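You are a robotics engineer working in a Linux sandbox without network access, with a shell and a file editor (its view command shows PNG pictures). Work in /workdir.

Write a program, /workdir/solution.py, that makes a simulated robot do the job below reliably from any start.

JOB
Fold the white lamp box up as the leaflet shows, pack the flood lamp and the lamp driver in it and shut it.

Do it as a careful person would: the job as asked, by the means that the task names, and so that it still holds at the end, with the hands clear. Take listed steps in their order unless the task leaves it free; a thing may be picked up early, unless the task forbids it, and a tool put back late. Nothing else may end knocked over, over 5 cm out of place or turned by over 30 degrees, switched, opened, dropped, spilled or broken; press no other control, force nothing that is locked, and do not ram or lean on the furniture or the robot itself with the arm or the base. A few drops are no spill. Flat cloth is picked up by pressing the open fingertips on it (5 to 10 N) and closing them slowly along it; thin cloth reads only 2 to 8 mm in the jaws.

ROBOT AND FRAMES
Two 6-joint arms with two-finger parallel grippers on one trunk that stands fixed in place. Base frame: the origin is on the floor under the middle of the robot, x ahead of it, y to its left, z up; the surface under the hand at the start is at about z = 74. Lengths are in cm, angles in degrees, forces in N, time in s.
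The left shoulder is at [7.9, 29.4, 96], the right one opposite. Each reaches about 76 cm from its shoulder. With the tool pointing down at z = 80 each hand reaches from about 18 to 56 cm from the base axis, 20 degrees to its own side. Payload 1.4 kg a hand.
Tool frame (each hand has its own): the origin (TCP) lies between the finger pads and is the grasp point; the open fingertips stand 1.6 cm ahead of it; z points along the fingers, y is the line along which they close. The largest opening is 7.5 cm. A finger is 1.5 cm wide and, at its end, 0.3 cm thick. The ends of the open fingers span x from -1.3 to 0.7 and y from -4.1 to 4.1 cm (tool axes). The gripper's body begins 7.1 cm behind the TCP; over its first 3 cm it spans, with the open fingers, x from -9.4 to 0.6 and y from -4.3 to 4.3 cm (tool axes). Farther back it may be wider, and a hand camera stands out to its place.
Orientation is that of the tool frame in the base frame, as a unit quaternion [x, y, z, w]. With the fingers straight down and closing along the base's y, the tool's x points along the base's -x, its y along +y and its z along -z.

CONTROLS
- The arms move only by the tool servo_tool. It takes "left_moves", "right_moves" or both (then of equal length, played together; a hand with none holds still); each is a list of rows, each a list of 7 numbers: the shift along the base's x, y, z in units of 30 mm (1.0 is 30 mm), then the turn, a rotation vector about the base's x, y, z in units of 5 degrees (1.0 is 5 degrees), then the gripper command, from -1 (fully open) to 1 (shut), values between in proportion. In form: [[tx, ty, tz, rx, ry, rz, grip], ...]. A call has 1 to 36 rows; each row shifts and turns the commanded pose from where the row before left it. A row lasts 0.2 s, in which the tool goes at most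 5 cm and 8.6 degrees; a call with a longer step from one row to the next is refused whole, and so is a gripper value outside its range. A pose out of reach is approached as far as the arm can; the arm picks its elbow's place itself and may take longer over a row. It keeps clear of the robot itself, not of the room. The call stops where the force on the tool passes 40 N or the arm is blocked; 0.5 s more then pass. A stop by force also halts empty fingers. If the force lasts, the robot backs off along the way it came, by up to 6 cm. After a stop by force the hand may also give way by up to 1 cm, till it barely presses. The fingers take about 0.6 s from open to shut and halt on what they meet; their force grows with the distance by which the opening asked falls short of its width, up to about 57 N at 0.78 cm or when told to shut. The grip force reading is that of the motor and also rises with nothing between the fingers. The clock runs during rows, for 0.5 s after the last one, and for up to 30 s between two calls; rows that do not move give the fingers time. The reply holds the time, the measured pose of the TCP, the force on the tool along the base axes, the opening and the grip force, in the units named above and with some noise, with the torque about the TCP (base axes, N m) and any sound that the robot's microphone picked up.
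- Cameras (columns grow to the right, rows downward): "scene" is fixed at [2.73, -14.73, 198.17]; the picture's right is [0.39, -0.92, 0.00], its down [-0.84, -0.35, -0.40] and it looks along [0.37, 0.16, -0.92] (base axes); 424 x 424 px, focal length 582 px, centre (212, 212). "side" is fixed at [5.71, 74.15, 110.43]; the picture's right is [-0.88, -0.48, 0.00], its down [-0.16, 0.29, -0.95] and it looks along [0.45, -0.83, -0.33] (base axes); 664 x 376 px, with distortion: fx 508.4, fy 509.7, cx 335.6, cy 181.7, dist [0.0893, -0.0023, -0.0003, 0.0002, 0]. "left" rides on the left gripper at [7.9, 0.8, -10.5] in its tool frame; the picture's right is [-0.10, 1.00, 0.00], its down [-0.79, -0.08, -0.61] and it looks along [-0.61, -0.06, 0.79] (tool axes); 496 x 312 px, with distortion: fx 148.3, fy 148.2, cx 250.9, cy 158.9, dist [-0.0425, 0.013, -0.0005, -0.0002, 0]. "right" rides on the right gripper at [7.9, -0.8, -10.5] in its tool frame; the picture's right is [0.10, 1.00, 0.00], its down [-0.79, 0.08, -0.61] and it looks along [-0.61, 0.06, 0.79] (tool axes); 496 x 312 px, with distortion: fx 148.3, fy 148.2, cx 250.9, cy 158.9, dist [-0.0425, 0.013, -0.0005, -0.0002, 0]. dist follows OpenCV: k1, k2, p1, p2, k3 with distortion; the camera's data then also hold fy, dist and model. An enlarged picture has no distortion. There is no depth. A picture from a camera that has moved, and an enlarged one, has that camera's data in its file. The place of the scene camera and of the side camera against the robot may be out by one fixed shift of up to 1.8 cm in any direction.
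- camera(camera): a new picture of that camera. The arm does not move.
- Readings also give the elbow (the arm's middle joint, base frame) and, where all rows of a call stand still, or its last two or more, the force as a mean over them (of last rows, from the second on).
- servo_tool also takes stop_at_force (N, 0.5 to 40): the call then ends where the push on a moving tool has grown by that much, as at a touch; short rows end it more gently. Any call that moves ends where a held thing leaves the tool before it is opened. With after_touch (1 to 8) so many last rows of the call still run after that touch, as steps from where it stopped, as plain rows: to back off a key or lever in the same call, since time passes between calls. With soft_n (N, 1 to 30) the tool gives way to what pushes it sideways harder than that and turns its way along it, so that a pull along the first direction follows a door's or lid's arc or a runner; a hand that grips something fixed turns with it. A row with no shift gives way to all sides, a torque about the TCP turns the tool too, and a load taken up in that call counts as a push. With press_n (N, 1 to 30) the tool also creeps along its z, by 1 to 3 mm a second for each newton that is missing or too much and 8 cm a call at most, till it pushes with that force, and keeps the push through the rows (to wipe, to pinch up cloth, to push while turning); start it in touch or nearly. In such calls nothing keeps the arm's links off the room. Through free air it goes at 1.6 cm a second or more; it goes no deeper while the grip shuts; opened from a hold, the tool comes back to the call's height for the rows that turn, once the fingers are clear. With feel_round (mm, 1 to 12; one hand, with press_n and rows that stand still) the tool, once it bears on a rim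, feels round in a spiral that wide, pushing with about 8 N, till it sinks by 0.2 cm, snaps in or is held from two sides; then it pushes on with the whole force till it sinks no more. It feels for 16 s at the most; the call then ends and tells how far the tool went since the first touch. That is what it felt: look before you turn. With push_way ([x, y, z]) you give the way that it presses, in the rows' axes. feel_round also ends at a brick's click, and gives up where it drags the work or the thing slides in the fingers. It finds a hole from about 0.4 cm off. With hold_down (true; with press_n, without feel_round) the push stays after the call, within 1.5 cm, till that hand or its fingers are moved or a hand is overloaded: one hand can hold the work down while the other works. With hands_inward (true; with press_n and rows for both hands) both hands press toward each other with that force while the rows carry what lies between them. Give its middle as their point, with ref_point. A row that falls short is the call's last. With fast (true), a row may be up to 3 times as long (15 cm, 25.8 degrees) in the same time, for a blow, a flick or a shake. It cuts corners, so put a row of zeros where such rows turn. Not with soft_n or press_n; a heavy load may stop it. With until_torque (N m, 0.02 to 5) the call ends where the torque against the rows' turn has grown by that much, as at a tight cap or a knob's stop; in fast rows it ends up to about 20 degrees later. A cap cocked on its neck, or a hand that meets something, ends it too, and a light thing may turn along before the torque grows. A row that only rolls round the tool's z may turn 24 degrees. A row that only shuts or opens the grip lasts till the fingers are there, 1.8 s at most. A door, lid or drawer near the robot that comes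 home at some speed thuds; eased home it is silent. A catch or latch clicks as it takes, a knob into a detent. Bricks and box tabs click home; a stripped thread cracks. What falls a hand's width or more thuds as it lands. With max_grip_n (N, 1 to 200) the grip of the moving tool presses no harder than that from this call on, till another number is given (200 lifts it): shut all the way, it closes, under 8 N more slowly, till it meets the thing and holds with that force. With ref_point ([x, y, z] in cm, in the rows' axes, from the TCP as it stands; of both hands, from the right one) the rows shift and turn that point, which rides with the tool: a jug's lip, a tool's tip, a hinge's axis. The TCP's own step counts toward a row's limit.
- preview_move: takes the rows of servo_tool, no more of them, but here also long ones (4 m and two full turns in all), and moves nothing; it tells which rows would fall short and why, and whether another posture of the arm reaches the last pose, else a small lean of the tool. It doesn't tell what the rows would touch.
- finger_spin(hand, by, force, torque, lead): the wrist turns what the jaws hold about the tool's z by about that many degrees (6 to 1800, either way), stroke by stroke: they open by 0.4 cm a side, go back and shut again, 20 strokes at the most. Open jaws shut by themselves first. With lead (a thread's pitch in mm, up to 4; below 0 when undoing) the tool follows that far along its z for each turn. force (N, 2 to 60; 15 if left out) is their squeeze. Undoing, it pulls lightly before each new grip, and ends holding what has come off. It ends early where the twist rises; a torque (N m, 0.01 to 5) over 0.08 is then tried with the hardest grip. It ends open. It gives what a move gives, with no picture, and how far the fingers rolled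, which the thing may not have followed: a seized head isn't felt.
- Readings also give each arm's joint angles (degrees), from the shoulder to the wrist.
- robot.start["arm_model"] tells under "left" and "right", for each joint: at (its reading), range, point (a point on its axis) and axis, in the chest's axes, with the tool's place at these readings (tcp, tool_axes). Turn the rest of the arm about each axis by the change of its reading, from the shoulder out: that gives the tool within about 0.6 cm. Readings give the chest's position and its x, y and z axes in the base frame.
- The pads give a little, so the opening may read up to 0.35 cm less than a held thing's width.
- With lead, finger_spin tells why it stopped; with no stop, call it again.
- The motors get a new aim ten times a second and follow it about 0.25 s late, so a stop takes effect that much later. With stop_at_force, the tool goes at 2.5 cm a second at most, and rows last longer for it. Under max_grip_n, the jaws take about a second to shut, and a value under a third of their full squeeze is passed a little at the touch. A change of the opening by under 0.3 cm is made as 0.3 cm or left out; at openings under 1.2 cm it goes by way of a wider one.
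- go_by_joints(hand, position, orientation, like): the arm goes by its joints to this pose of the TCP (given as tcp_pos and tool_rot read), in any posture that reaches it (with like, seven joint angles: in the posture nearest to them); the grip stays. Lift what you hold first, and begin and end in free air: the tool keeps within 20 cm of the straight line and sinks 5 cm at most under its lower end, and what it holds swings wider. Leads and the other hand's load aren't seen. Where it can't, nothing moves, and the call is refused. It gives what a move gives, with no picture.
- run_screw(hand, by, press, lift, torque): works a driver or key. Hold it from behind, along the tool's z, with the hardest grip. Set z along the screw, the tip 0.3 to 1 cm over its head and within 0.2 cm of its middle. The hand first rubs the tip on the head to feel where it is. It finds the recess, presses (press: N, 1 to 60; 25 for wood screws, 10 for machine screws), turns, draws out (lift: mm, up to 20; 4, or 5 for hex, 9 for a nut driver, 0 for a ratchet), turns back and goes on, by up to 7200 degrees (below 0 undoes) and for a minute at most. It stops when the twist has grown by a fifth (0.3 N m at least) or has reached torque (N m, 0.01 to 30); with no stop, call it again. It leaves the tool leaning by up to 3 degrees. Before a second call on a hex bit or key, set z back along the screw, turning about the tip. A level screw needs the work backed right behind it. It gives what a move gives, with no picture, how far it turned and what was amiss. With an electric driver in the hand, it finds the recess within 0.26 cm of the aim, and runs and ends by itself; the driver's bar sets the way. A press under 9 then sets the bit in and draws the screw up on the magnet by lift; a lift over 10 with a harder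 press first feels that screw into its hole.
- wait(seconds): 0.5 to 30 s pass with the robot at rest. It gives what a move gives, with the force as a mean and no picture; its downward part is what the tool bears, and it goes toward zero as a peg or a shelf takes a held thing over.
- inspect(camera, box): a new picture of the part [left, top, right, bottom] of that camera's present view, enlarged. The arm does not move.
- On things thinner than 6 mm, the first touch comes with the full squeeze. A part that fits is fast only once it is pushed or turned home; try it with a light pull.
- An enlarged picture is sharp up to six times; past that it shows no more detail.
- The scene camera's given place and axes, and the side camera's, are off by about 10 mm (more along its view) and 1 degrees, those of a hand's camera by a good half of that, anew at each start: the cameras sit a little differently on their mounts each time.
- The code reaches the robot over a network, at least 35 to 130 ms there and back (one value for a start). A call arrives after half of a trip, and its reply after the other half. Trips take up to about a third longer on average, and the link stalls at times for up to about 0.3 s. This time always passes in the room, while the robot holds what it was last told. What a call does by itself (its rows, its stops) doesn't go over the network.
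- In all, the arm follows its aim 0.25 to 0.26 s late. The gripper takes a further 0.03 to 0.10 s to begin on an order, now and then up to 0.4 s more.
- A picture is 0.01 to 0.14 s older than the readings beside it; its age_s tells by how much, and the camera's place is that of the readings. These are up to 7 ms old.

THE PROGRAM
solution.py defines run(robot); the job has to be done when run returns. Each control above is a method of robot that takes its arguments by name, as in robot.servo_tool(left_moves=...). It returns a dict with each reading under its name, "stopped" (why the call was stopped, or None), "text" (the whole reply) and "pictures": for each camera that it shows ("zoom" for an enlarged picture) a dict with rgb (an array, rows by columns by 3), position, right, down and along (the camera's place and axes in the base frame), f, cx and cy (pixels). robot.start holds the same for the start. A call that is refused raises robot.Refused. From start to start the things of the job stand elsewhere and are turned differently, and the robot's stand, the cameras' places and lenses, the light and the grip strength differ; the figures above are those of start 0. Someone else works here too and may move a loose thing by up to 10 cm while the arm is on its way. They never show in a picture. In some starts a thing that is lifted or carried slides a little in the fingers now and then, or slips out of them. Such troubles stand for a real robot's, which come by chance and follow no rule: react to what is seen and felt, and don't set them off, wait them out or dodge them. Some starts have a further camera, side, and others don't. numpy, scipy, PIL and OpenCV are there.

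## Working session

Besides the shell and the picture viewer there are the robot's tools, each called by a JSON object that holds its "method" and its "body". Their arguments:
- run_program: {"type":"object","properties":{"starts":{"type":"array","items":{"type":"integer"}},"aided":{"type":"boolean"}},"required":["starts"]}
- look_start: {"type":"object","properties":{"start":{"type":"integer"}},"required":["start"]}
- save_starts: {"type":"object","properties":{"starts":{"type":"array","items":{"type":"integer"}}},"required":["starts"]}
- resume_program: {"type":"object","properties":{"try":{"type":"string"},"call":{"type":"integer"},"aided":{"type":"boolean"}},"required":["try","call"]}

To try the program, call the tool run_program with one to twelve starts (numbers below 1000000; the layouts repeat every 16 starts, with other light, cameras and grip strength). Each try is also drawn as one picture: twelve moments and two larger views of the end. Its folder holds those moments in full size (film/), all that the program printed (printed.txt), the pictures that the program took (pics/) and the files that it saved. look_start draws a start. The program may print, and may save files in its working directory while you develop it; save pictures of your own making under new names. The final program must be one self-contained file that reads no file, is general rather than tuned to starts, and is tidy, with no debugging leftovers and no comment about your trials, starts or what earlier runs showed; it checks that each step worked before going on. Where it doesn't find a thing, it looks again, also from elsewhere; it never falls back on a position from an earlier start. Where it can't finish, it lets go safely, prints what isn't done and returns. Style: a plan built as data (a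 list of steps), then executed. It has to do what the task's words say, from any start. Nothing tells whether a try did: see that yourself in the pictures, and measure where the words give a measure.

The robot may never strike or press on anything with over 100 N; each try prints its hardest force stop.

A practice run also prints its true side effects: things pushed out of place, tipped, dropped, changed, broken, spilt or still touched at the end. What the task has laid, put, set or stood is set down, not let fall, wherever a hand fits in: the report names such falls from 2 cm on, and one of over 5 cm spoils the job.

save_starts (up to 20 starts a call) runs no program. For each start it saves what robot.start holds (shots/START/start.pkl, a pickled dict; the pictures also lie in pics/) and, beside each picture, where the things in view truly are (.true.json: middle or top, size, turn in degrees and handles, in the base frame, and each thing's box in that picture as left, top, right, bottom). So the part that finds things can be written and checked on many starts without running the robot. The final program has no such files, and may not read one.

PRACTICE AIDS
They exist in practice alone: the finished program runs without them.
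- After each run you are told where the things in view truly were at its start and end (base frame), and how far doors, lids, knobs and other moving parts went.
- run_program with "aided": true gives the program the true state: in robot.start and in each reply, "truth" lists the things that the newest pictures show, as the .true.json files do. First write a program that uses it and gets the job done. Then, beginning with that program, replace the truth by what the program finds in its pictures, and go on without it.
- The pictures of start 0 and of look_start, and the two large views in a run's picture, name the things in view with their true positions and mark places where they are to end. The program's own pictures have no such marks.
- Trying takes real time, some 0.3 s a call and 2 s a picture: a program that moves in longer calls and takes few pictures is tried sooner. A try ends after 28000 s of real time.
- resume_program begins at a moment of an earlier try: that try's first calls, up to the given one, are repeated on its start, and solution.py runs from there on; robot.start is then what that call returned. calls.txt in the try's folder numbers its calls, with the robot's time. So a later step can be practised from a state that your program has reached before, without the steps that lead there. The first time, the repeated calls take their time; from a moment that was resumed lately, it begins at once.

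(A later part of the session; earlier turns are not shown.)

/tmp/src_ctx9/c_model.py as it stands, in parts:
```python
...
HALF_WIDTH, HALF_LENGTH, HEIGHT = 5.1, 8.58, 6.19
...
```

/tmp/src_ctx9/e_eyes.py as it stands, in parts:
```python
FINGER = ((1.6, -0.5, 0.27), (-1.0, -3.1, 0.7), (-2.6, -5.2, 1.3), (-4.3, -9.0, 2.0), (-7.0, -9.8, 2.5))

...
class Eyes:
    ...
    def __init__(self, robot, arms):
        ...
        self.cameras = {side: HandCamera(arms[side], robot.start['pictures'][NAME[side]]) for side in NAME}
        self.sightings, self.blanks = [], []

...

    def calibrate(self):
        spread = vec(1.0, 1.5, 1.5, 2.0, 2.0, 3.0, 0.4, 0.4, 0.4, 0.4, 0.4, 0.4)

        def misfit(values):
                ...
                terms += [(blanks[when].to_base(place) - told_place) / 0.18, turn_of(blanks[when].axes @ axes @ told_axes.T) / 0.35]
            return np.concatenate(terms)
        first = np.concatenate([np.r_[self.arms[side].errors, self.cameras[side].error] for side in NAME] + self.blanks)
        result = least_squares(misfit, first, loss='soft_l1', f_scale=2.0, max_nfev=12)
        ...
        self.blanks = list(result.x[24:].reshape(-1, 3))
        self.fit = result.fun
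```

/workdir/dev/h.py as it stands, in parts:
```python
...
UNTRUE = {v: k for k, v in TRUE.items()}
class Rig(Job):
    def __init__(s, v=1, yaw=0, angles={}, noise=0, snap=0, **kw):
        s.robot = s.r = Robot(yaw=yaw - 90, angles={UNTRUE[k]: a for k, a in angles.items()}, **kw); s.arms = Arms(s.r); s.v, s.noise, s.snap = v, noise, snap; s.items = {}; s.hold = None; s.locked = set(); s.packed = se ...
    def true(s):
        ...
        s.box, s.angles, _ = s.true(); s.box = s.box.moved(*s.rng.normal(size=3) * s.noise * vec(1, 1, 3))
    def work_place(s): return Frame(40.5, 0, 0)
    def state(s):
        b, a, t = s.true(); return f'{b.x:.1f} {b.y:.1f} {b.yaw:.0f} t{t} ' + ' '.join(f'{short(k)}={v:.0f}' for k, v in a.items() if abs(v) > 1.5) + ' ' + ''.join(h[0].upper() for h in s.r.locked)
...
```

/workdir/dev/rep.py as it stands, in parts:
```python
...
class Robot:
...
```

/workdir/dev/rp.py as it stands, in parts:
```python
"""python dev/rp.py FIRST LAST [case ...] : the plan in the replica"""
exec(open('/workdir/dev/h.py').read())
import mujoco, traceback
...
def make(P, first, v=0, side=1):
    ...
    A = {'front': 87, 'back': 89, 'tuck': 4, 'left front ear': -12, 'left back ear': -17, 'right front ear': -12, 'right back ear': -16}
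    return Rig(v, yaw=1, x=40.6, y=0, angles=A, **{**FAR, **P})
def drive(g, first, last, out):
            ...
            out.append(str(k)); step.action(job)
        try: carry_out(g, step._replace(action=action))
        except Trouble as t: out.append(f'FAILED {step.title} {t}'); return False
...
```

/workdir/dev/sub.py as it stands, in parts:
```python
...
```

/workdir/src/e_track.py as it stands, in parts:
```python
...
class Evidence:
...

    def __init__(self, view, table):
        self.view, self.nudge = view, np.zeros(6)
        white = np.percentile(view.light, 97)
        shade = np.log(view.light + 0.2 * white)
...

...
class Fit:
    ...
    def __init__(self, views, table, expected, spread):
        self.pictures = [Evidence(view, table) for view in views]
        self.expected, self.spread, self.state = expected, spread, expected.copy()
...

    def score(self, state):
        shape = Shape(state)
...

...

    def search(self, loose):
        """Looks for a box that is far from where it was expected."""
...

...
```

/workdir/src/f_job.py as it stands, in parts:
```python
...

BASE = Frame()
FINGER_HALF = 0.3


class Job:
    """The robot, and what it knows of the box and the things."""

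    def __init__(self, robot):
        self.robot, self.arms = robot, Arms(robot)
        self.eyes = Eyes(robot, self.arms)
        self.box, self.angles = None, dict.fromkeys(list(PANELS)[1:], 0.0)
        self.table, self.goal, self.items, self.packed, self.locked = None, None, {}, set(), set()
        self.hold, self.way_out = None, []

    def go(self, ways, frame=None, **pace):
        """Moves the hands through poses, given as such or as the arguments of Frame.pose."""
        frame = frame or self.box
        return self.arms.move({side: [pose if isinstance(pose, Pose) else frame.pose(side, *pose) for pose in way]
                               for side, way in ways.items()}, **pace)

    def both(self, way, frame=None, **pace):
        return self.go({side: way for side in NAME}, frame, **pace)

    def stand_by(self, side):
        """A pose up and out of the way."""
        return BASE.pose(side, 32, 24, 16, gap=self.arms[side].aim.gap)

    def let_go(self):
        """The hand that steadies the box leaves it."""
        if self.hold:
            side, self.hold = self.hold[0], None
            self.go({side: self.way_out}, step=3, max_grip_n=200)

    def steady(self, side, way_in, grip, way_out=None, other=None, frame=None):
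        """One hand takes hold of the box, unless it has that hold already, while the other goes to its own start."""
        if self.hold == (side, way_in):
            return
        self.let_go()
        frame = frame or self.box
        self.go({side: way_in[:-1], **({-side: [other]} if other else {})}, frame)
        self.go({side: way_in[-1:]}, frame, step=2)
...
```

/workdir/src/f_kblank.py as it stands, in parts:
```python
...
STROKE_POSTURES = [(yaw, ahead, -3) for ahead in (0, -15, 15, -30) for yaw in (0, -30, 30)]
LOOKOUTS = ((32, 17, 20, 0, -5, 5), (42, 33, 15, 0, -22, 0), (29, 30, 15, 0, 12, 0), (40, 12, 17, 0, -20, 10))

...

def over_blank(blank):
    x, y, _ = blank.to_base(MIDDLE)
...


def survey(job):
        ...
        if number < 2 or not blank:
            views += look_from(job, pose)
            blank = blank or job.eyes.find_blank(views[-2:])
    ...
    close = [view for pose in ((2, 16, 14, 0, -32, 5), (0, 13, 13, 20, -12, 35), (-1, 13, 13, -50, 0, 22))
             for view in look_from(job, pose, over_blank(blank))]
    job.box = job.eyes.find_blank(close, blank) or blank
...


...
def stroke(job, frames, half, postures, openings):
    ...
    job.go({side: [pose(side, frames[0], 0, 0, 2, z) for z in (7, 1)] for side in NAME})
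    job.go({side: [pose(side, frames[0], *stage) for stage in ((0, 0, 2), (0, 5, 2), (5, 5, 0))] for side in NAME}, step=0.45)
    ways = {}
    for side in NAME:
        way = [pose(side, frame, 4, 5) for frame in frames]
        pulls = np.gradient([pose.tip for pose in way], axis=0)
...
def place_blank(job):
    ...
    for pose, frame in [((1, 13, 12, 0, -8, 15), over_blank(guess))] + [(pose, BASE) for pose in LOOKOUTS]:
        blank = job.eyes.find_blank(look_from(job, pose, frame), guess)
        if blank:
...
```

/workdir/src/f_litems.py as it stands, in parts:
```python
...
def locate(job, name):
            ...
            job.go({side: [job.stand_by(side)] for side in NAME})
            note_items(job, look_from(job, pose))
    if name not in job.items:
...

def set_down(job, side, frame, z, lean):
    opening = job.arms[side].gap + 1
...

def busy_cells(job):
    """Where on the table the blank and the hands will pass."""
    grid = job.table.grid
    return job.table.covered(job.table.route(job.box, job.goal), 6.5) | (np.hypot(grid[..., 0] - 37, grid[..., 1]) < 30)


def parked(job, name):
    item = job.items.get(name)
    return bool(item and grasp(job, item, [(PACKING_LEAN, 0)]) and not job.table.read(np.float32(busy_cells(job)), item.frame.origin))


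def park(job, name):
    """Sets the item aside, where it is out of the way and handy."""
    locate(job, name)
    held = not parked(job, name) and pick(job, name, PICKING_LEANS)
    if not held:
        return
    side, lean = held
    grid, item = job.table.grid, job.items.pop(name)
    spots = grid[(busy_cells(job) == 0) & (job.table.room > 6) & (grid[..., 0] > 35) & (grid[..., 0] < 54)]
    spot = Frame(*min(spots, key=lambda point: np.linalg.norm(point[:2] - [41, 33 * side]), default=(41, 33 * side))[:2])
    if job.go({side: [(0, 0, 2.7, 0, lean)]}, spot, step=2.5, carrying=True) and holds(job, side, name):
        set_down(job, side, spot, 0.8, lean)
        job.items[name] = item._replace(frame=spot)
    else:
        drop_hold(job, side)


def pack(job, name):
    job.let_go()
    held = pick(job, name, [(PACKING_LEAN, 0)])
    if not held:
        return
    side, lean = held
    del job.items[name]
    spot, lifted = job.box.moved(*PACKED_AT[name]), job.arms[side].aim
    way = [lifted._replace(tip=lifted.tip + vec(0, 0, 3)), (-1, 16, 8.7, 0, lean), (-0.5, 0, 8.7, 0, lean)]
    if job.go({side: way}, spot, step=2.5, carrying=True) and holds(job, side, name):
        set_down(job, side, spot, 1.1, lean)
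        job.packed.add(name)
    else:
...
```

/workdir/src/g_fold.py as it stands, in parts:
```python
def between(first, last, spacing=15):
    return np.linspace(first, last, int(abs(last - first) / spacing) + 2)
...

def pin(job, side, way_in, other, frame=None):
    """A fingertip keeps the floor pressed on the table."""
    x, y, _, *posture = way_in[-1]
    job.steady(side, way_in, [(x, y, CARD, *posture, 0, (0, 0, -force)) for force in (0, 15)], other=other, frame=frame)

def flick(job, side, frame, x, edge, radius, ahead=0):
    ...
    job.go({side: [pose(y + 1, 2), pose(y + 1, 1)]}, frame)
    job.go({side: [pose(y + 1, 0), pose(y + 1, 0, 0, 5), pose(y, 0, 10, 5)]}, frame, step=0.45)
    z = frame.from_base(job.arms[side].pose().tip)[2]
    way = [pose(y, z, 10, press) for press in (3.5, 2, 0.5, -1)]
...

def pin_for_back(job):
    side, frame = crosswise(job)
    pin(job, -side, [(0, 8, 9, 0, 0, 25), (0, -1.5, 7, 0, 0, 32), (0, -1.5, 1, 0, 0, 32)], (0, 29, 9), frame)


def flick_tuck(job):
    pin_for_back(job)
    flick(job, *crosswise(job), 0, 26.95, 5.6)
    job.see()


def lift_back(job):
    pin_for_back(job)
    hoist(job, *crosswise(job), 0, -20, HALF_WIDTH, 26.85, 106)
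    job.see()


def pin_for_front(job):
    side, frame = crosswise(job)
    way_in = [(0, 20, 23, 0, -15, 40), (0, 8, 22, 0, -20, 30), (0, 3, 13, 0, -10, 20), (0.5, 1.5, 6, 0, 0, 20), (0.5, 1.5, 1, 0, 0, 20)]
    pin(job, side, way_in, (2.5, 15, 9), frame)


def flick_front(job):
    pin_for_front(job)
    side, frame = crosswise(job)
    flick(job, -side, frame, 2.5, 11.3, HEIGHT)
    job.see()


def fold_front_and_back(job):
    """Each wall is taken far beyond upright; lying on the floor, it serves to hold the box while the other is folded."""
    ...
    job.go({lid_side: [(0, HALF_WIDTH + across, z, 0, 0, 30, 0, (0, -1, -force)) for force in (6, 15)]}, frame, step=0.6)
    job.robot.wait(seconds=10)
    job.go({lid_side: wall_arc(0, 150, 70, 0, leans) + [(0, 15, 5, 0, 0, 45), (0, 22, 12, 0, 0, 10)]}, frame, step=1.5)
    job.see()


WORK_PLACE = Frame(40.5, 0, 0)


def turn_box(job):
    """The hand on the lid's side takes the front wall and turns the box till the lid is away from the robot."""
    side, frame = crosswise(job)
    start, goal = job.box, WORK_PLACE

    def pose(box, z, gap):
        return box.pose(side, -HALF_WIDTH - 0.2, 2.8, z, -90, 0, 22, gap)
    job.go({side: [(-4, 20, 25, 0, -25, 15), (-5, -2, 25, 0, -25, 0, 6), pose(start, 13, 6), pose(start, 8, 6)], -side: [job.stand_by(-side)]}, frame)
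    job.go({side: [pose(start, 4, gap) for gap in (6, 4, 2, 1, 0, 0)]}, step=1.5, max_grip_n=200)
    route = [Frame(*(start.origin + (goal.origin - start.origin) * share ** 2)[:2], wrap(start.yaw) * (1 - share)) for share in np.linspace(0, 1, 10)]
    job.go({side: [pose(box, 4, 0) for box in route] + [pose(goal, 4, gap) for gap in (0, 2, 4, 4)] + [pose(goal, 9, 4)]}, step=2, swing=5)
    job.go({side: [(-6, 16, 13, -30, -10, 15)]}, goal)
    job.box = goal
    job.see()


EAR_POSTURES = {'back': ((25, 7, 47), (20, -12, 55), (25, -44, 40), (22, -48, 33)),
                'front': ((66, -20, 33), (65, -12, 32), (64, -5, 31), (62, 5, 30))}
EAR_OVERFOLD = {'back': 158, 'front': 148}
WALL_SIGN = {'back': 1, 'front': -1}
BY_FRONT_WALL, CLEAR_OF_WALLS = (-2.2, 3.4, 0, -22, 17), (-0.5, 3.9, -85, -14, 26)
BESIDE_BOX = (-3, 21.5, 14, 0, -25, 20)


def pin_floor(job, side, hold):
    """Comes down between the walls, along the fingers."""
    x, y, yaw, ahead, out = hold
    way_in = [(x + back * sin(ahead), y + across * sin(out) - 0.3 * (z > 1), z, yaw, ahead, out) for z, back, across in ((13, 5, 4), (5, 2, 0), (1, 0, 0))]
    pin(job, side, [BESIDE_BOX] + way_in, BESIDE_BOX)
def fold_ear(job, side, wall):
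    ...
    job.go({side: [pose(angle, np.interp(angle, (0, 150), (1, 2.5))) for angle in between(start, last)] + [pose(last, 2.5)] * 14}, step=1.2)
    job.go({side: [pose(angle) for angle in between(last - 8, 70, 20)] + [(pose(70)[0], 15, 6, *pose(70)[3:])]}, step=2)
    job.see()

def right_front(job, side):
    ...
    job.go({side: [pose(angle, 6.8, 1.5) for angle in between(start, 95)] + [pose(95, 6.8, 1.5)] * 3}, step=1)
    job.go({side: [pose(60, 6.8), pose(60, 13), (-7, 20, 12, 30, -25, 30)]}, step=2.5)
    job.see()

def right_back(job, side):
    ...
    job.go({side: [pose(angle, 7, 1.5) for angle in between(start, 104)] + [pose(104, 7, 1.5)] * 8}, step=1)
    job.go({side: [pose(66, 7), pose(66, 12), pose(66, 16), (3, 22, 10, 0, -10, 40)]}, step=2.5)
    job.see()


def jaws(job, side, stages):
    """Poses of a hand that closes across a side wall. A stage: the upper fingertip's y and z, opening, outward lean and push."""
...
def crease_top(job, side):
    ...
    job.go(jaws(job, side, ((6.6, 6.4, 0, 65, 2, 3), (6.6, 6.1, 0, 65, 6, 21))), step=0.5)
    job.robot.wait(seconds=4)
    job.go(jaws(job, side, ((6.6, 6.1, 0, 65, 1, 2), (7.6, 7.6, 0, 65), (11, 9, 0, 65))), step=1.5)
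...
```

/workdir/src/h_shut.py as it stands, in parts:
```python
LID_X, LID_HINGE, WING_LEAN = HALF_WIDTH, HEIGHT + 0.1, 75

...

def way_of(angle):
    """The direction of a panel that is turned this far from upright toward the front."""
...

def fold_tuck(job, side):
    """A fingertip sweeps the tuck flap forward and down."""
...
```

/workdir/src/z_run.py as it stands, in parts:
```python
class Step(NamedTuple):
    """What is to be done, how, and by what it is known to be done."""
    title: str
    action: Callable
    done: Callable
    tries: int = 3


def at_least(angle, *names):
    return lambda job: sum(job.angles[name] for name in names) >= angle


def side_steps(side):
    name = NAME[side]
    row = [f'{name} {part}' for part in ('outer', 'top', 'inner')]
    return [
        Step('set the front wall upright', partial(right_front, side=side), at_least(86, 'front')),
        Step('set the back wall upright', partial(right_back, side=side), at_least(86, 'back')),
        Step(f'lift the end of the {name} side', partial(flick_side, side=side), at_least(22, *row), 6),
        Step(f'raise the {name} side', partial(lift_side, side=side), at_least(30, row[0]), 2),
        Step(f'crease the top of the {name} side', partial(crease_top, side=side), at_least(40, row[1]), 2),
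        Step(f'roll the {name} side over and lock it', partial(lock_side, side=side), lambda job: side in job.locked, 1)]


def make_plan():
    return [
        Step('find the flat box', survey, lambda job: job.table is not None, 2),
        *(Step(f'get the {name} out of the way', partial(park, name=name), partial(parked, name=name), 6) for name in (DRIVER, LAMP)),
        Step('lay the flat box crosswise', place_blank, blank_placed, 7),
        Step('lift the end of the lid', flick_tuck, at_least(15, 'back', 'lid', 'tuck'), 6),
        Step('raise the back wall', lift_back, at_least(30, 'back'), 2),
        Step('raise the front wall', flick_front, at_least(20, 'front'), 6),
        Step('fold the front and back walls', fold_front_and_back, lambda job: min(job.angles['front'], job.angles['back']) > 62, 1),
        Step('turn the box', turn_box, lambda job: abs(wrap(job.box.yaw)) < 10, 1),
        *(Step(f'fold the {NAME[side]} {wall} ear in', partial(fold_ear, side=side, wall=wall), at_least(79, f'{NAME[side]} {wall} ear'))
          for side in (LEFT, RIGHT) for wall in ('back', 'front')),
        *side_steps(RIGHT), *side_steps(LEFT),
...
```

```bash
cd /workdir && export OMP_NUM_THREADS=1 && cp -r src /tmp/src_045 && python - <<'E'
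exec(open('dev/sub.py').read())
p='src/e_eyes.py'
sub(p,"self.sightings, self.blanks = [], []","self.sightings, self.blanks, self.touches = [], [], []")
sub(p,'''    def calibrate(self):
''','''    def felt(self, sides):
        """These hands' fingertips bear on the table, which tells how high they truly are."""
        for side in sides:
            arm = self.arms[side]
            if arm.force[2] > 3.5 and abs(arm.pose().tip[2] - TOUCH_LEVEL) < 1:
                self.touches.append((side, arm.joints))
        self.calibrate()

    def calibrate(self):
''')
sub(p,'''            return np.concatenate(terms)
''','''            for side, joints in self.touches:
                place, axes = forward(side, joints + errors[side][:6])[:2]
                terms.append(((place + axes @ TIP)[2:] - TOUCH_LEVEL) / 0.08)
            return np.concatenate(terms)
''')
sub(p,"        self.fit = result.fun\n","")
sub(p,"FINGER = ((1.6","TOUCH_LEVEL = TABLE - 0.3\nFINGER = ((1.6")

p='src/e_track.py'
sub(p,'''    def __init__(self, view, table):
        self.view, self.nudge = view, np.zeros(6)
''','''    def __init__(self, view, table, box):
        self.view, self.nudge = view, np.zeros(6)
        self.scale = view.focal[0] / min(np.linalg.norm(view.place - box.origin) ** 2 / 25, 25)
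''')
cut(p,"        self.pictures = [Evidence(view, table)","    def score(self, state):",'''        self.pictures = [Evidence(view, table, Frame(*expected[:3])) for view in views]
        self.expected, self.spread, self.state = expected, spread, expected.copy()

''')
cut(p,"    def search(self, loose):","",'''    def search(self):
        """Finds the rough place of a box that may be far from where it was expected."""
        self.spread, found = np.r_[8, 8, 30, self.spread[3:]], []
        for yaw in (0, -25, 25, -50, 50):
            self.state = self.expected + yaw * np.eye(len(self.state))[2]
            self.shift((8, 4, 2))
            found.append(self.state)
        self.state = max(found, key=self.score)

    def agrees(self):
        """Whether next to none of the silhouette lies on bare table, and most of the visible rims lie on edges."""
        shape, inside, lengths, on_edges = Shape(self.state), [], [], []
        for picture in self.pictures:
            _, pixels, directions, length, _ = picture.trace(shape)
            inside += list(picture.hiding[cv2.erode(picture.silhouette(shape), np.ones((3, 3))) > 0])
            lengths += list(length)
            on_edges += list(picture.read(picture.near_edge, pixels, directions))
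        self.quality = (np.sum(np.less(inside, 0)) + 1) / (np.count_nonzero(inside) + 1), np.dot(lengths, on_edges) / (sum(lengths) + 10)
        return self.quality[0] < 0.015 and self.quality[1] > 0.52
''')

p='src/f_job.py'
cut(p,"BASE = Frame()","",'''BASE = Frame()
STAND_BY = (32, 24, 16, 0, 0, 0)
LOOKOUTS = ((32, 17, 20, 0, -5, 5), (42, 33, 15, 0, -22, 0), (29, 30, 15, 0, 12, 0), (36, 13, 21, 0, -25, 10))


class Hold(NamedTuple):
    """A hand that steadies the box: its way there and back, and where the box stood."""
    side: int
    way_in: list
    way_out: list
    box: Frame


class Job:
    """The robot, and what it knows of the box and the things."""

    def __init__(self, robot):
        self.robot, self.arms = robot, Arms(robot)
        self.eyes = Eyes(robot, self.arms)
        self.box, self.angles, self.views = None, dict.fromkeys(CREASES, 0.0), []
        self.table, self.goal, self.hold = None, None, None
        self.items, self.packed, self.locked = {}, set(), set()

    def go(self, ways, frame=None, **pace):
        """Moves the hands through poses, given as such or as the arguments of Frame.pose."""
        frame = frame or self.box
        return self.arms.move({side: [pose if isinstance(pose, Pose) else frame.pose(side, *pose) for pose in way]
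                               for side, way in ways.items()}, **pace)

    def look_from(self, pose, frame=BASE):
        self.go({side: [(*pose, WIDEST)] for side in NAME}, frame, step=4.5)
        return [self.eyes.look(side) for side in NAME]

    def stand_by(self, side):
        """A pose up and out of the way."""
        return BASE.pose(side, *STAND_BY, self.arms[side].aim.gap)

    def touch_down(self, poses):
        """The fingertips feel for the table at these poses."""
        self.go({side: [pose, pose._replace(push=vec(0, 0, -12))] for side, pose in poses.items()}, step=0.45)
        self.eyes.felt(poses)

    def see(self, usual=()):
        """Finds the box and the angles of its creases anew. usual: the angles that the last action usually leaves."""
        angles = {**self.angles, **dict(usual)}
        fast = [name for name in CREASES for side in self.locked
                if name in ('front', 'back') or name.startswith(NAME[side]) and 'wing' not in name]
        movable = [name for name in CREASES if name not in fast and 'top' not in name]
        loose = [name for name in movable if name in usual or name in ('front', 'back') and angles[name] > 30]
        expected = vec(self.box.x, self.box.y, self.box.yaw, *(angles[name] for name in CREASES))
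        spread = vec(0.6, 0.6, 2, *(0.3 if name in fast else 2 if 'top' in name else 10 if name in usual else 4 for name in CREASES))
        for lookout in (None, STAND_BY, LOOKOUTS[0]):
            if lookout:
                self.let_go()
            self.views = self.look_from(lookout) if lookout else [self.eyes.look(side) for side in NAME]
            fit = Fit(self.views, self.table, expected, spread)
            if lookout:
                fit.search()
            fit.settle(movable if lookout else loose)
            if fit.agrees():
                self.box, self.angles = Frame(*fit.state[:3]), dict(zip(CREASES, fit.state[3:]))
                return
        raise Trouble('the box is not to be made out')

    def holds(self, side, way_in):
        """Whether this hand has this hold, and the box has not slid away under it."""
        tip = self.arms[side].aim.tip
        return bool(self.hold) and self.hold[:2] == (side, way_in) \\
            and np.linalg.norm(self.box.from_base(tip) - self.hold.box.from_base(tip)) < 1.8

    def steady(self, side, way_in, grip, other, way_out=None, turned=0):
        """One hand takes hold of the box, unless it has that hold already, while the other goes to its own start.

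        The poses are given in the box frame, turned by this angle.
        """
        for _ in range(3):
            if self.holds(side, way_in):
                return
            self.let_go()
            frame = self.box.moved(0, 0, turned)
            self.go({side: way_in[:-1], -side: [other]}, frame)
            self.go({side: way_in[-1:]}, frame, step=2)
            self.go({side: grip}, frame, step=0.45, max_grip_n=20)
            self.hold = Hold(side, way_in, [frame.pose(side, *pose) for pose in way_out or way_in[::-1]], self.box)
            self.see()
        if not self.holds(side, way_in):
            raise Trouble('the box gets away from the hand that is to steady it')

    def let_go(self):
        """The hand that steadies the box leaves it."""
        if self.hold:
            hold, self.hold = self.hold, None
            self.go({hold.side: hold.way_out}, step=3, max_grip_n=200)
''')

p='src/f_kblank.py'
cut(p,"LOOKOUTS = (","def over_blank","\n\n")
sub(p,"views += look_from(job, pose)","views += job.look_from(pose)")
sub(p,"for view in look_from(job, pose, over_blank(blank))]","for view in job.look_from(pose, over_blank(blank))]")
sub(p,"find_blank(look_from(job, pose, frame), guess)","find_blank(job.look_from(pose, frame), guess)")
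sub(p,"    job.go({side: [pose(side, frames[0], *stage) for stage in ((0, 0, 2), (0, 5, 2), (5, 5, 0))] for side in NAME}, step=0.45)\n",
"    job.touch_down({side: pose(side, frames[0], 0, 0, 2) for side in NAME})\n    job.go({side: [pose(side, frames[0], *stage) for stage in ((0, 6, 2), (5, 6, 0))] for side in NAME}, step=0.45)\n")
sub(p,"way = [pose(side, frame, 4, 5) for frame in frames]","way = [pose(side, frame, 4, 6) for frame in frames]")

p='src/f_litems.py'
sub(p,"note_items(job, look_from(job, pose))","note_items(job, job.look_from(pose))")
cut(p,"def busy_cells(job):","",'''def busy_cells(job):
    """Where on the table the blank and the hands will pass."""
    grid = job.table.grid
    busy = np.uint8(np.hypot(grid[..., 0] - 38, grid[..., 1]) < 30)
    return busy if job.locked else busy | job.table.covered(job.table.route(job.box, job.goal), 6.5)


def handy(job, name):
    return name in job.items and bool(grasp(job, job.items[name], [(PACKING_LEAN, 0)]))


def parked(job, name):
    """Whether the item is handy and, while the box is still to be folded, out of the way."""
    return handy(job, name) and bool(job.locked or not job.table.read(np.float32(busy_cells(job)), job.items[name].frame.origin))


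def park(job, name):
    """Sets the item aside, where it is out of the way and handy."""
    job.let_go()
    locate(job, name)
    held = not parked(job, name) and pick(job, name, PICKING_LEANS)
    if not held:
        return
    side, lean = held
    grid, item = job.table.grid, job.items.pop(name)
    free = (busy_cells(job) == 0) & (job.table.room > 6) & (grid[..., 0] > 35) & (grid[..., 0] < 54)
    for other in job.items.values():
        free &= np.linalg.norm(grid - other.frame.origin, axis=2) > 11
    spot = Frame(*min(grid[free], key=lambda point: np.linalg.norm(point[:2] - [41, 33 * side]), default=(41, 33 * side))[:2])
    if job.go({side: [(0, 0, 2.7, 0, lean)]}, spot, step=2.5, carrying=True) and holds(job, side, name):
        set_down(job, side, spot, 0.8, lean)
        job.items[name] = item._replace(frame=spot)
    else:
        drop_hold(job, side)


def contents(job):
    """How many square cm of the box's mouth show something dark to the two hands, from their stand-by poses."""
    job.let_go()
    job.go({side: [job.stand_by(side)] for side in NAME})
    job.see()
    mouth = job.box.to_base(corners(np.arange(-4.6, 4.7, 0.2), np.arange(-7.6, 7.7, 0.2), [HEIGHT]))
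    shades = [view.read(view.light / np.percentile(view.light, 97) + 1 - view.clear, view.project(mouth)) for view in job.views]
    return 0.04 * np.count_nonzero(np.less(shades, 0.3))


def pack(job, name):
    before = contents(job)
    held = pick(job, name, [(PACKING_LEAN, 0)])
    if not held:
        return
    side, lean = held
    del job.items[name]
    spot, lifted = job.box.moved(*PACKED_AT[name]), job.arms[side].aim
    way = [lifted._replace(tip=lifted.tip + vec(0, 0, 3)), (-1, 16, 8.7, 0, lean), (-0.5, 0, 8.7, 0, lean)]
    if job.go({side: way}, spot, step=2.5, carrying=True) and holds(job, side, name):
        set_down(job, side, spot, 1.1, lean)
    else:
        drop_hold(job, side)
    if contents(job) > before + 1.5:
        job.packed.add(name)
''')

p='src/g_fold.py'
sub(p,"def between(first","FINGER_HALF = 0.3\n\n\ndef between(first")
sub(p,"def pin(job, side, way_in, other, frame=None):","def pin(job, side, way_in, other, turned=0):")
sub(p,"for force in (0, 15)], other=other, frame=frame)","for force in (0, 15)], other, turned=turned)")
sub(p,"    job.go({side: [pose(y + 1, 0), pose(y + 1, 0, 0, 5), pose(y, 0, 10, 5)]}, frame, step=0.45)\n","    job.touch_down({side: frame.pose(side, *pose(y + 1, 0))})\n    job.go({side: [pose(y + 1, 0, 0, 5), pose(y, 0, 10, 5)]}, frame, step=0.45)\n")
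cut(p,"def pin_for_back(job):","def fold_front_and_back",'''def pin_for_back(job):
    side = crosswise(job)[0]
    pin(job, -side, [(0, 8, 9, 0, 0, 25), (0, -1.5, 7, 0, 0, 32), (0, -1.5, 1, 0, 0, 32)], (0, 29, 9), -90 * side)


def flick_tuck(job):
    pin_for_back(job)
    flick(job, *crosswise(job), 0, 26.95, 5.6)
    job.see({'tuck': 36})


def lift_back(job):
    pin_for_back(job)
    hoist(job, *crosswise(job), 0, -20, HALF_WIDTH, 26.85, 106)
    job.see({'back': 43, 'tuck': 8})


def pin_for_front(job):
    side = crosswise(job)[0]
    way_in = [(0, 20, 23, 0, -15, 40), (0, 8, 22, 0, -20, 30), (0, 3, 13, 0, -10, 20), (0.5, 1.5, 6, 0, 0, 20), (0.5, 1.5, 1, 0, 0, 20)]
    pin(job, side, way_in, (2.5, 15, 9), -90 * side)


def flick_front(job):
    pin_for_front(job)
    side, frame = crosswise(job)
    flick(job, -side, frame, 2.5, 11.3, HEIGHT)
    job.see({'front': 35})


''')
cut(p,"    job.go({lid_side: wall_arc(0, 150, 70, 0, leans)","EAR_POSTURES =",'''    job.go({lid_side: wall_arc(0, 150, 70, 0, leans) + [(0, 15, 5, 0, 0, 45), (0, 22, 12, 0, 0, 10)]}, frame, step=1.5)
    job.see({'front': 82, 'back': 88, **{name: -14 for name in CREASES if 'ear' in name}})


def work_place(job):
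    """Before the robot, as far out as leaves the lid room to lean back."""
    return Frame(next((x for x in (42, 41.5, 41) if job.table.read(job.table.room_ahead, corners([x + 12], (-13, -6, 0, 6, 13), [0])) > 5.5), 40.5))


def square(job):
    x, y, _ = work_place(job).from_base(job.box.origin)
    return abs(wrap(job.box.yaw)) < 7.5 and abs(x) < 2.2 and abs(y) < 3.5


def square_box(job):
    """The hand on the lid's side takes the front wall, and brings the box to the work place with the lid away from the robot."""
    job.let_go()
    side, start, goal = crosswise(job)[0], job.box, work_place(job)
    spin, wall = wrap(start.yaw), -HALF_WIDTH - 0.2 - 2 * cos(job.angles['front'])

    def pose(box, z, gap):
        return box.pose(side, wall, 2.8, z, -90, 0, 22, gap)
    over_lid = [(-4, 20, 25, 0, -25, 15), (-5, -2, 25, 0, -25, 0, 6)]
    way_in = over_lid if abs(spin) > 45 else [start.pose(side, -7, 16, 14, -45, -10, 22, 6)]
    job.go({side: way_in + [pose(start, 13, 6), pose(start, 8, 6)], -side: [job.stand_by(-side)]}, Frame(start.x, start.y))
    job.go({side: [pose(start, 4, gap) for gap in (6, 4, 2, 1, 0, 0)]}, step=1.5, max_grip_n=200)
    last = -np.clip(0.25 * spin, -3.5, 3.5)
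    route = [Frame(*(start.origin + (goal.origin - start.origin) * share ** 2)[:2], spin + (last - spin) * share) for share in np.linspace(0, 1, 10)]
    job.go({side: [pose(box, 4, 0) for box in route] + [pose(route[-1], z, gap) for z, gap in ((4, 0), (4, 2), (4, 4), (4, 4), (9, 4))]}, step=2, swing=5)
    job.go({side: [(-6, 16, 13, -30, -10, 15)]}, goal)
    job.box = goal
    job.see()


''')
sub(p,"(pose(70)[0], 15, 6, *pose(70)[3:])]}, step=2)\n    job.see()","(pose(70)[0], 15, 6, *pose(70)[3:])]}, step=2)\n    job.see({name: 90})")
sub(p,"(-7, 20, 12, 30, -25, 30)]}, step=2.5)\n    job.see()","(-7, 20, 12, 30, -25, 30)]}, step=2.5)\n    job.see({'front': 89})")
sub(p,"(3, 22, 10, 0, -10, 40)]}, step=2.5)\n    job.see()","(3, 22, 10, 0, -10, 40)]}, step=2.5)\n    job.see({'back': 91})")
cut(p,"def jaws(job, side, stages):","",'''def jaws(job, side, stages, lean=26):
    """Poses of a hand that closes across a side wall. A stage: the upper fingertip's y and z, opening, outward lean and push."""
    def pose(y, z, gap, out, push=0, press=0):
        place = job.box.pose(side, -1.7, y + gap / 2 * cos(out), z - gap / 2 * sin(out), gap=gap, push=(0, -push, -press))
        return place._replace(axes=job.box.axes @ turn(-side * out) @ turn(y=-lean) @ DOWN)
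    return {side: [pose(*stage) for stage in stages]}


def side_angles(side, **angles):
    return {f'{NAME[side]} {part}': angle for part, angle in angles.items()}


def flick_side(job, side):
    """Lifts the inner wall's end off the table."""
    pin_floor(job, -side, CLEAR_OF_WALLS)
    flick(job, side, job.box, -2.5, 21.3, 6, -20)
    job.see(side_angles(side, inner=32))


def lift_side(job, side):
    pin_floor(job, -side, CLEAR_OF_WALLS)
    hoist(job, side, job.box, -2, -24, HALF_LENGTH, 21.3, 92)
    job.see(side_angles(side, outer=43, inner=16))


def iron(job, side, way_in, push, press):
    """The shut fingers, lying across the upright side wall, press its narrow top flat."""
    pressing = (6.6, 6.1, 0, 65, push, press)
    lean = next((lean for lean in (26, 23, 20, 17) if job.arms[side].allows(jaws(job, side, [pressing], lean)[side][0])), 14)
    for stages, step in way_in + [([(6.6, 6.4, 0, 65, push / 3, 3), pressing], 0.5)]:
        job.go(jaws(job, side, stages, lean), step=step)
    job.robot.wait(seconds=4)
    job.go(jaws(job, side, ((6.6, 6.1, 0, 65, 1, 2), (7.6, 7.6, 0, 65), (11, 9, 0, 65)), lean), step=1.5)


def crease_top(job, side):
    """Takes the row of side panels upright by the inner wall, and creases the top."""
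    pin_floor(job, -side, CLEAR_OF_WALLS)
    arc = [(HALF_LENGTH + radius * cos(angle), radius * sin(angle), 0, 65) for angle, radius in ((45, 8.1), (60, 8.2), (75, 8.3), (90, 8.5))]
    iron(job, side, [([(22, 10, 0, 45), (20, 5.5, 0, 60), (15.5, 4.3, 0, 64)], 3.5), (arc + [(6.9, 8.2, 0, 65), (6.6, 7, 0, 65)], 1.2)], 6, 21)
    job.see(side_angles(side, outer=49, top=52, inner=40))


def note_lock(job, side):
    if job.arms.clicks:
        job.locked.add(side)
        job.angles.update({name: 90.0 for name in ('front', 'back', f'{NAME[side]} front ear', f'{NAME[side]} back ear')})
    job.see(side_angles(side, outer=90, top=90, inner=90))


def roll_side(job, side):
    """The lower fingertip backs the outer wall while the upper one rolls the inner wall down over the ears.

    The fingers then pinch the rolled wall and push it down till its tab clicks into the floor's slot.
    """
    pin_floor(job, -side, CLEAR_OF_WALLS)
    job.arms.clicks = 0
    job.go(jaws(job, side, ((12, 9.5, 6, 62), (9, 8.4, 6, 62), (6.2, 7.4, 5.6, 60))), step=1.5, max_grip_n=200)
    job.go(jaws(job, side, ((4.9, 7.4, 5.7, 47), (4.9, 6.5, 5, 42), (5, 5.3, 4.3, 34), (5.3, 4.2, 3.6, 22), (5.8, 3.3, 2.9, 12),
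                            (6.4, 2.8, 2.3, 4), (7.2, 2.8, 1.5, 0))), step=0.6, swing=4)
    job.go(jaws(job, side, [(8, 3, 0.7, 0)] * 3))
    job.go(jaws(job, side, [(8.35, 3, 0, 0)] * 4), max_grip_n=15)
    for force in (16, 21, 26):
        if not job.arms.clicks:
            job.go(jaws(job, side, [(8.35, 3, 0, 0, 0, force)] * 2), step=0.4)
    job.arms.call('wait', seconds=2)
    job.go(jaws(job, side, [(8.35, 2.6, 0, 0, 0, 8), (6.85, 2.6, 3, 0, 0, 3), (6.85, 2.6, 3, 0), (6.85, 2.8, 3, 0)]), step=1.5, max_grip_n=200)
    job.go({side: [(-4.5, 8.35, 9, 0, -26, 0, 3), BESIDE_BOX]}, step=2)
    note_lock(job, side)


def press_home(job, side):
    """Presses on the top of a wall that is rolled but has not clicked."""
    pin_floor(job, -side, CLEAR_OF_WALLS)
    job.arms.clicks = 0
    for force in (21, 28, 34):
        if not job.arms.clicks:
            iron(job, side, [([(12, 10, 0, 65), (6.6, 8, 0, 65)], 2)], 1, force)
    job.go({side: [BESIDE_BOX]})
    note_lock(job, side)
''')
sub(p,"    job.robot.wait(seconds=4)","    job.arms.call('wait', seconds=4)")
sub(p,"    job.robot.wait(seconds=10)","    job.arms.call('wait', seconds=10)")

p='src/h_shut.py'
cut(p,"LID_X, LID_HINGE","def way_of",'''LID_X, LID_HINGE = HALF_WIDTH, HEIGHT + 0.1
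BESIDE_LID = (2, 21, 15, -80, 0, 55)
WING_OVERFOLD, TUCK_OVERFOLD = 165, 125


def across_lid(stages):
    """Poses of a hand that reaches in from the side and closes across the upright lid.

    A stage: how far the front and the rear pad are before the lid, the fingertips' y and z, and their push toward the middle.
    """
    def pose(front, rear, y, z, push=0):
        return LID_X - (front + rear) / 2, y, z, -90, 0, 75, front - rear, (0, -push, 0)
    return [pose(*stage) for stage in stages]


def hold_lid(job, side):
    """Pinches the lid across its flat wing."""
    job.steady(side, [BESIDE_LID] + across_lid([(2, -2, 16, 12), (2, -2, 6.2, 10)]), across_lid([(0, 0, 6.2, 10)] * 5), BESIDE_LID,
               across_lid([(1.5, -1.5, 6.2, 10)] * 3 + [(1.5, -1.5, 15.5, 11)]) + [BESIDE_LID])


def hold_front(job, side):
    """Pinches the front wall."""
    def pose(z, gap):
        return -HALF_WIDTH, 4 + (z - 4.5) * 0.5, z, -90, 0, 32, gap
    beside = (-5, 19, 15, -75, 0, 40, 3.5)
    job.steady(side, [beside, pose(9, 3.5), pose(4.5, 3.5)], [pose(4.5, 0)] * 5, BESIDE_LID, [pose(4.5, 3)] * 3 + [pose(10, 3), beside])


def fold_wing(job, side):
    """The front fingertip sweeps a wing round till it nearly lies on the lid, which the rear finger backs."""
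    def stage(angle, push=0):
        radius = np.interp(angle, (135, 165), (3.4, 3.0))
        front = radius * sin(angle) + np.interp(angle, (0, 90, 180), (-0.6, 0, 0.2))
        rear = min(front, np.interp(angle, (135, 160), (-1.3, -0.2)))
        return front, rear, WING_HINGE + radius * cos(angle) + np.interp(angle, (0, 90, 180), (0, 0.45, 0)), 9.8, push * (angle > 80)
    other_flat = job.angles[f'{NAME[-side]} wing'] < 15
    (hold_lid if other_flat else hold_front)(job, -side)
    job.go({side: [BESIDE_LID] + across_lid([(-2.5, -2.5, 15.5, 10.5)])}, step=2.5, max_grip_n=200)
    job.go({side: across_lid([(-2.5, -2.5, 11.2, 9.8)])}, step=1)
    job.go({side: across_lid([stage(angle, 2) for angle in between(0, WING_OVERFOLD)] + [stage(WING_OVERFOLD, 2)] * 8)}, step=0.8)
    job.go({side: across_lid([stage(angle) for angle in between(WING_OVERFOLD, 70)] + [(3.2, -1.2, 16, 12)]) + [BESIDE_LID]}, step=1.5)
    job.go({side: [BESIDE_BOX]})
    job.see({f'{NAME[side]} wing': 86})


''')
cut(p,"def fold_tuck(job, side):","",'''def fold_tuck(job):
    """A fingertip sweeps the tuck flap forward and down."""
    (hold_lid if job.angles['right wing'] < 15 else hold_front)(job, RIGHT)
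    lid, start, posture = lid_angle(job), job.angles['tuck'], (0, -5, 55)
    job.go({LEFT: [(6, 18, 20, *posture), on_tuck(lid, start, 9, posture, off=2), on_tuck(lid, start, 2, posture, off=1.5)]})
    way = [on_tuck(lid, angle, 2, posture, 2) for angle in between(start, TUCK_OVERFOLD)]
    job.go({LEFT: way + way[-1:] * 3}, step=1.0)
    job.go({LEFT: [on_tuck(lid, angle, 2, posture) for angle in between(TUCK_OVERFOLD, 50)] + [(0, 17, 22, *posture)]}, step=2)
    job.see({'tuck': 65})


def shut_lid(job):
    """The left fingertip steers the tuck flap in behind the front wall; the right one follows the lid and presses it down."""
    job.let_go()
    job.see()
    lid, tuck, steering, pressing = lid_angle(job), job.angles['tuck'], (-70, -25, 35), (0, 0, 52)
    job.go({LEFT: [(-2, 16, 22, *steering), on_tuck(lid, tuck, 1, steering, off=1.5)],
            RIGHT: [(8, 17, 17, *pressing), on_lid(lid, 0, pressing, off=2)]})
    lids = between(np.clip(lid + 15, 18, 58), 60, 8)
    job.go({LEFT: [on_tuck(lid + share * 4, tuck + share * (90 - tuck), 1, steering, share, 3.7) for share in (0, 0.5, 1)]
            + [on_tuck(min(lid + 8, 58), 105, 1, steering, 1.3, 3.7), on_tuck(lids[0] - 3, 116, 1, steering, 1.3, 3.7)]}, step=0.6)
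    job.go({RIGHT: [on_lid(lids[0] - 8, 0, pressing)]}, step=1.0)
    job.go({LEFT: [on_tuck(angle, 116, 1, steering, 1.3, 3.7) for angle in lids],
            RIGHT: [on_lid(angle, 0, pressing, 1.2) for angle in (*lids, 66, 72)]}, step=0.7)
    job.go({LEFT: [(x, 1, z, *steering) for x, z in ((-5, 8), (-8, 9))]}, step=0.8)
    job.go({LEFT: [(-6, 18, 14, *steering)]})
    job.go({RIGHT: [on_lid(angle, 0, pressing, force) for angle, force in ((82, 2), (90, 3), (92, 6))]}, step=0.6)
    job.arms.call('wait', seconds=4)
    job.go({RIGHT: [on_lid(90, 0, pressing), on_lid(90, 0, pressing, off=3), (-2, 18, 14, *pressing)]}, step=1.5)
    job.go({side: [job.stand_by(side)] for side in NAME})
    job.see({'lid': 91, 'tuck': 88})
''')

open('src/z_run.py','w').write('''class Step(NamedTuple):
    """What is to be done, how, and by what it is known to be done; needs: the steps whose results each try relies on."""
    title: str
    action: Callable
    done: Callable
    tries: int = 3
    needs: tuple = ()


def at_least(angle, *names):
    return lambda job: sum(job.angles[name] for name in names) >= angle


SQUARE = Step('set the box square before the robot', square_box, square)


def parking_step(name):
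    return Step(f'set the {name} aside', partial(park, name=name), partial(parked, name=name), 6)


def wall_steps():
    lay = Step('lay the flat box crosswise', place_blank, blank_placed, 7)
    end = Step('lift the end of the lid', flick_tuck, at_least(15, 'back', 'lid', 'tuck'), 6)
    back = Step('raise the back wall', lift_back, at_least(30, 'back'), 3, (end,))
    front = Step('raise the front wall', flick_front, at_least(20, 'front'), 6)
    both = Step('fold the front and back walls up', fold_front_and_back, lambda job: min(job.angles['front'], job.angles['back']) > 62, 2)
    return [lay, end, back, front, both, SQUARE]


def ear_step(side, wall):
    name = f'{NAME[side]} {wall} ear'
    return Step(f'fold the {name} in', partial(fold_ear, side=side, wall=wall), at_least(76, name), 3, (SQUARE,))


def side_steps(side):
    name = f'{NAME[side]} side wall'
    outer, top, inner = (f'{NAME[side]} {part}' for part in ('outer', 'top', 'inner'))
    front = Step('set the front wall upright', partial(right_front, side=side), at_least(85, 'front'), 3, (SQUARE,))
    back = Step('set the back wall upright', partial(right_back, side=side), at_least(85, 'back'), 3, (SQUARE,))
    end = Step(f'lift the end of the {name}', partial(flick_side, side=side), at_least(20, outer, top, inner), 6, (SQUARE,))
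    lift = Step(f'raise the {name}', partial(lift_side, side=side), at_least(30, outer), 3, (end, SQUARE))
    crease = Step(f'crease the top of the {name}', partial(crease_top, side=side), at_least(62, top, inner), 2, (SQUARE,))
    roll = Step(f'roll the {name} over the ears', partial(roll_side, side=side), at_least(250, outer, top, inner), 3, (SQUARE,))
    lock = Step(f'lock the {name}', partial(press_home, side=side), lambda job: side in job.locked, 2, (roll,))
    return [front, back, end, lift, crease, roll, lock]


def packing_step(name):
    return Step(f'pack the {name}', partial(pack, name=name), lambda job: name in job.packed, 6, (parking_step(name),))


def lid_steps():
    left, right = (Step(f'fold the {NAME[side]} wing in', partial(fold_wing, side=side), at_least(76, f'{NAME[side]} wing'), 4, (SQUARE,))
                   for side in (LEFT, RIGHT))
    tuck = Step('fold the tuck flap', fold_tuck, at_least(50, 'tuck'), 3, (SQUARE,))
    return [left, tuck, right, Step('shut the lid', shut_lid, at_least(85, 'lid'), 3, (left, tuck, right, SQUARE))]


def make_plan():
    return [Step('find the flat box', survey, lambda job: job.table is not None, 2),
            parking_step(DRIVER), parking_step(LAMP),
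            *wall_steps(),
            *(ear_step(side, wall) for side in (LEFT, RIGHT) for wall in ('back', 'front')),
            *side_steps(RIGHT), *side_steps(LEFT),
            packing_step(LAMP), packing_step(DRIVER),
            *lid_steps()]


def carry_out(job, step):
    for _ in range(step.tries):
        if step.done(job):
            return
        for earlier in step.needs:
            carry_out(job, earlier)
        step.action(job)
    if not step.done(job):
        raise Trouble(f'could not {step.title}')
''')
E
python - <<'E'
import glob
for f in sorted(glob.glob('/workdir/src/*.py')): exec(compile(open(f).read(), f, 'exec'))
for k,s in enumerate(make_plan()): print(k,s.title)
E
```

```text
0 find the flat box
1 set the lamp driver aside
2 set the flood lamp aside
3 lay the flat box crosswise
4 lift the end of the lid
5 raise the back wall
6 raise the front wall
7 fold the front and back walls up
8 set the box square before the robot
9 fold the left back ear in
10 fold the left front ear in
11 fold the right back ear in
12 fold the right front ear in
13 set the front wall upright
14 set the back wall upright
15 lift the end of the right side wall
16 raise the right side wall
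17 crease the top of the right side wall
18 roll the right side wall over the ears
19 lock the right side wall
20 set the front wall upright
21 set the back wall upright
22 lift the end of the left side wall
23 raise the left side wall
24 crease the top of the left side wall
25 roll the left side wall over the ears
26 lock the left side wall
27 pack the flood lamp
28 pack the lamp driver
29 fold the left wing in
30 fold the tuck flap
31 fold the right wing in
32 shut the lid
```

```bash
cd /workdir && export OMP_NUM_THREADS=1 && python - <<'E'
exec(open('dev/sub.py').read())
p='src/e_track.py'
sub(p,"        return self.quality[0] < 0.015 and self.quality[1] > 0.52\n","""        as_expected = np.all(np.abs(self.state - self.expected)[:3] < (1.2, 1.2, 5))
        return self.quality[0] < 0.015 and self.quality[1] > (0.42 if as_expected else 0.54)
""")
p='src/f_litems.py'
cut(p,"def set_down(","def busy_cells",'''def set_down(job, side, name, way, frame, z, lean):
    """Carries the item along the way and sets it down at the frame. Returns whether the hand kept hold of it till then."""
    for poses, step in ((way, 2.5), ([(0, 0, z + 2, 0, lean)], 1.5), ([(0, 0, z, 0, lean)] * 2, 0.5)):
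        job.go({side: poses}, frame, step=step, carrying=True)
        if not holds(job, side, name):
            drop_hold(job, side)
            return False
    opening = job.arms[side].gap + 1
    job.go({side: [(0, 0, z, 0, lean, 0, opening)] * 4 + [(-0.3, 0, z + 3, 0, lean, 0, opening)]}, frame, step=1.0, max_grip_n=200)
    job.go({side: [(-2, 0, 10, 0, lean, 0, opening)]}, frame)
    return True


''')
cut(p,"    if job.go({side: [(0, 0, 2.7, 0, lean)]}, spot","def contents",'''    if set_down(job, side, name, [(0, 0, 2.7, 0, lean)], spot, 0.8, lean):
        job.items[name] = item._replace(frame=spot)


''')
cut(p,"    if job.go({side: way}, spot, step=2.5","",'''    placed = set_down(job, side, name, way, spot, 1.1, lean)
    if contents(job) > before + 1.5 or placed:
        job.packed.add(name)
''')
p='dev/h.py'
sub(p,"s.see(); s.limits = []","s.see(); s.limits = []; s.eyes = Blind()")
sub(p,"class Rig(Job):","class Blind:\n    def felt(s, *a): pass\nWX = float(os.environ.get('WX', 40.5))\ndef work_place(job): return Frame(WX)\nclass Rig(Job):")
sub(p,"    def work_place(s): return Frame(40.5, 0, 0)\n","")
p='dev/rp.py'
sub(p,"x=40.6, y=0","x=WX + float(os.environ.get('DX', 0)), y=0")
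sub(p,"        try: carry_out(g, step._replace(action=action))","        try: carry_out(g, step._replace(action=action, needs=tuple(n._replace(action=lambda job, n=n: (out.append('(' + n.title[:14] + ')'), n.action(job))) for n in step.needs)))")
E
grep -n "def wait" dev/rep.py; grep -n "Refused" dev/rep.py | head -3; time WX=42 python dev/rp.py 9 33 0 1 4 5
```

```text
124:    def wait(s, seconds): s.tick(int(seconds / .016)); return s.reply()
68:class Refused(Exception): pass
70:    Refused = Refused
111:            if len(r) > 36 or np.linalg.norm(r[:, :3], axis=1).max() * 3 > 5 * (3 if fast else 1) + 1e-6 or np.linalg.norm(r[:, 3:6], axis=1).max() * 5 > 8.6 * (3 if fast else 1): raise Refused(str(r))
0 9 10 11 12 13 (set the box sq) 14 (set the box sq) 14 14 FAILED set the back wall upright could not set the back wall upright | 168s 41.0 -0.6 -1 t0 front=88 tuck=3 lfe=97 lbe=105 lw=8 rfe=100 rbe=82 rw=-2  ['LIMIT right [ 1. 84. 32. 75. 43. 21.] wrist [ 58. -29.  87.] cam [ 45. -23.  90.]']
1 9 10 11 12 13 14 15 16 17 18 22 23 24 25 29 (set the box sq) 30 31 32 | 329s 42.3 -0.3 5 t0 front=83 back=91 lid=91 tuck=88 lfe=90 lbe=90 lo=90 lt=80 li=99 lw=91 rfe=90 rbe=89 ro=90 rt=83 ri=96 rw=95 RL ['LIMIT right [ 1. 84. 32. 75. 42. 21.] wrist [ 58. -29.  87.] cam [ 46. -23.  90.]']
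4 9 10 11 12 13 14 (set the box sq) 14 14 FAILED set the back wall upright could not set the back wall upright | 146s 41.3 -0.3 -1 t0 front=88 tuck=3 lfe=97 lbe=106 rfe=101 rbe=84  ['LIMIT right [ 2. 84. 32. 74. 42. 22.] wrist [ 58. -28.  87.] cam [ 46. -22.  90.]']
5 9 10 11 12 13 (set the box sq) 14 (set the box sq) 14 15 16 17 18 19 21 22 23 23 23 FAILED raise the left side wall could not raise the left side wall | 291s 42.0 -0.7 -2 t0 front=86 back=90 tuck=3 lfe=96 lbe=105 li=48 lw=6 rfe=90 rbe=89 ro=90 rt=84 ri=95 R ['LIMIT right [ 3. 82. 30. 74. 42. 23.] wrist [ 58. -27.  89.] cam [ 46. -21.  91.]']
real	0m54.069s
user	1m35.957s
sys	0m0.157s
```

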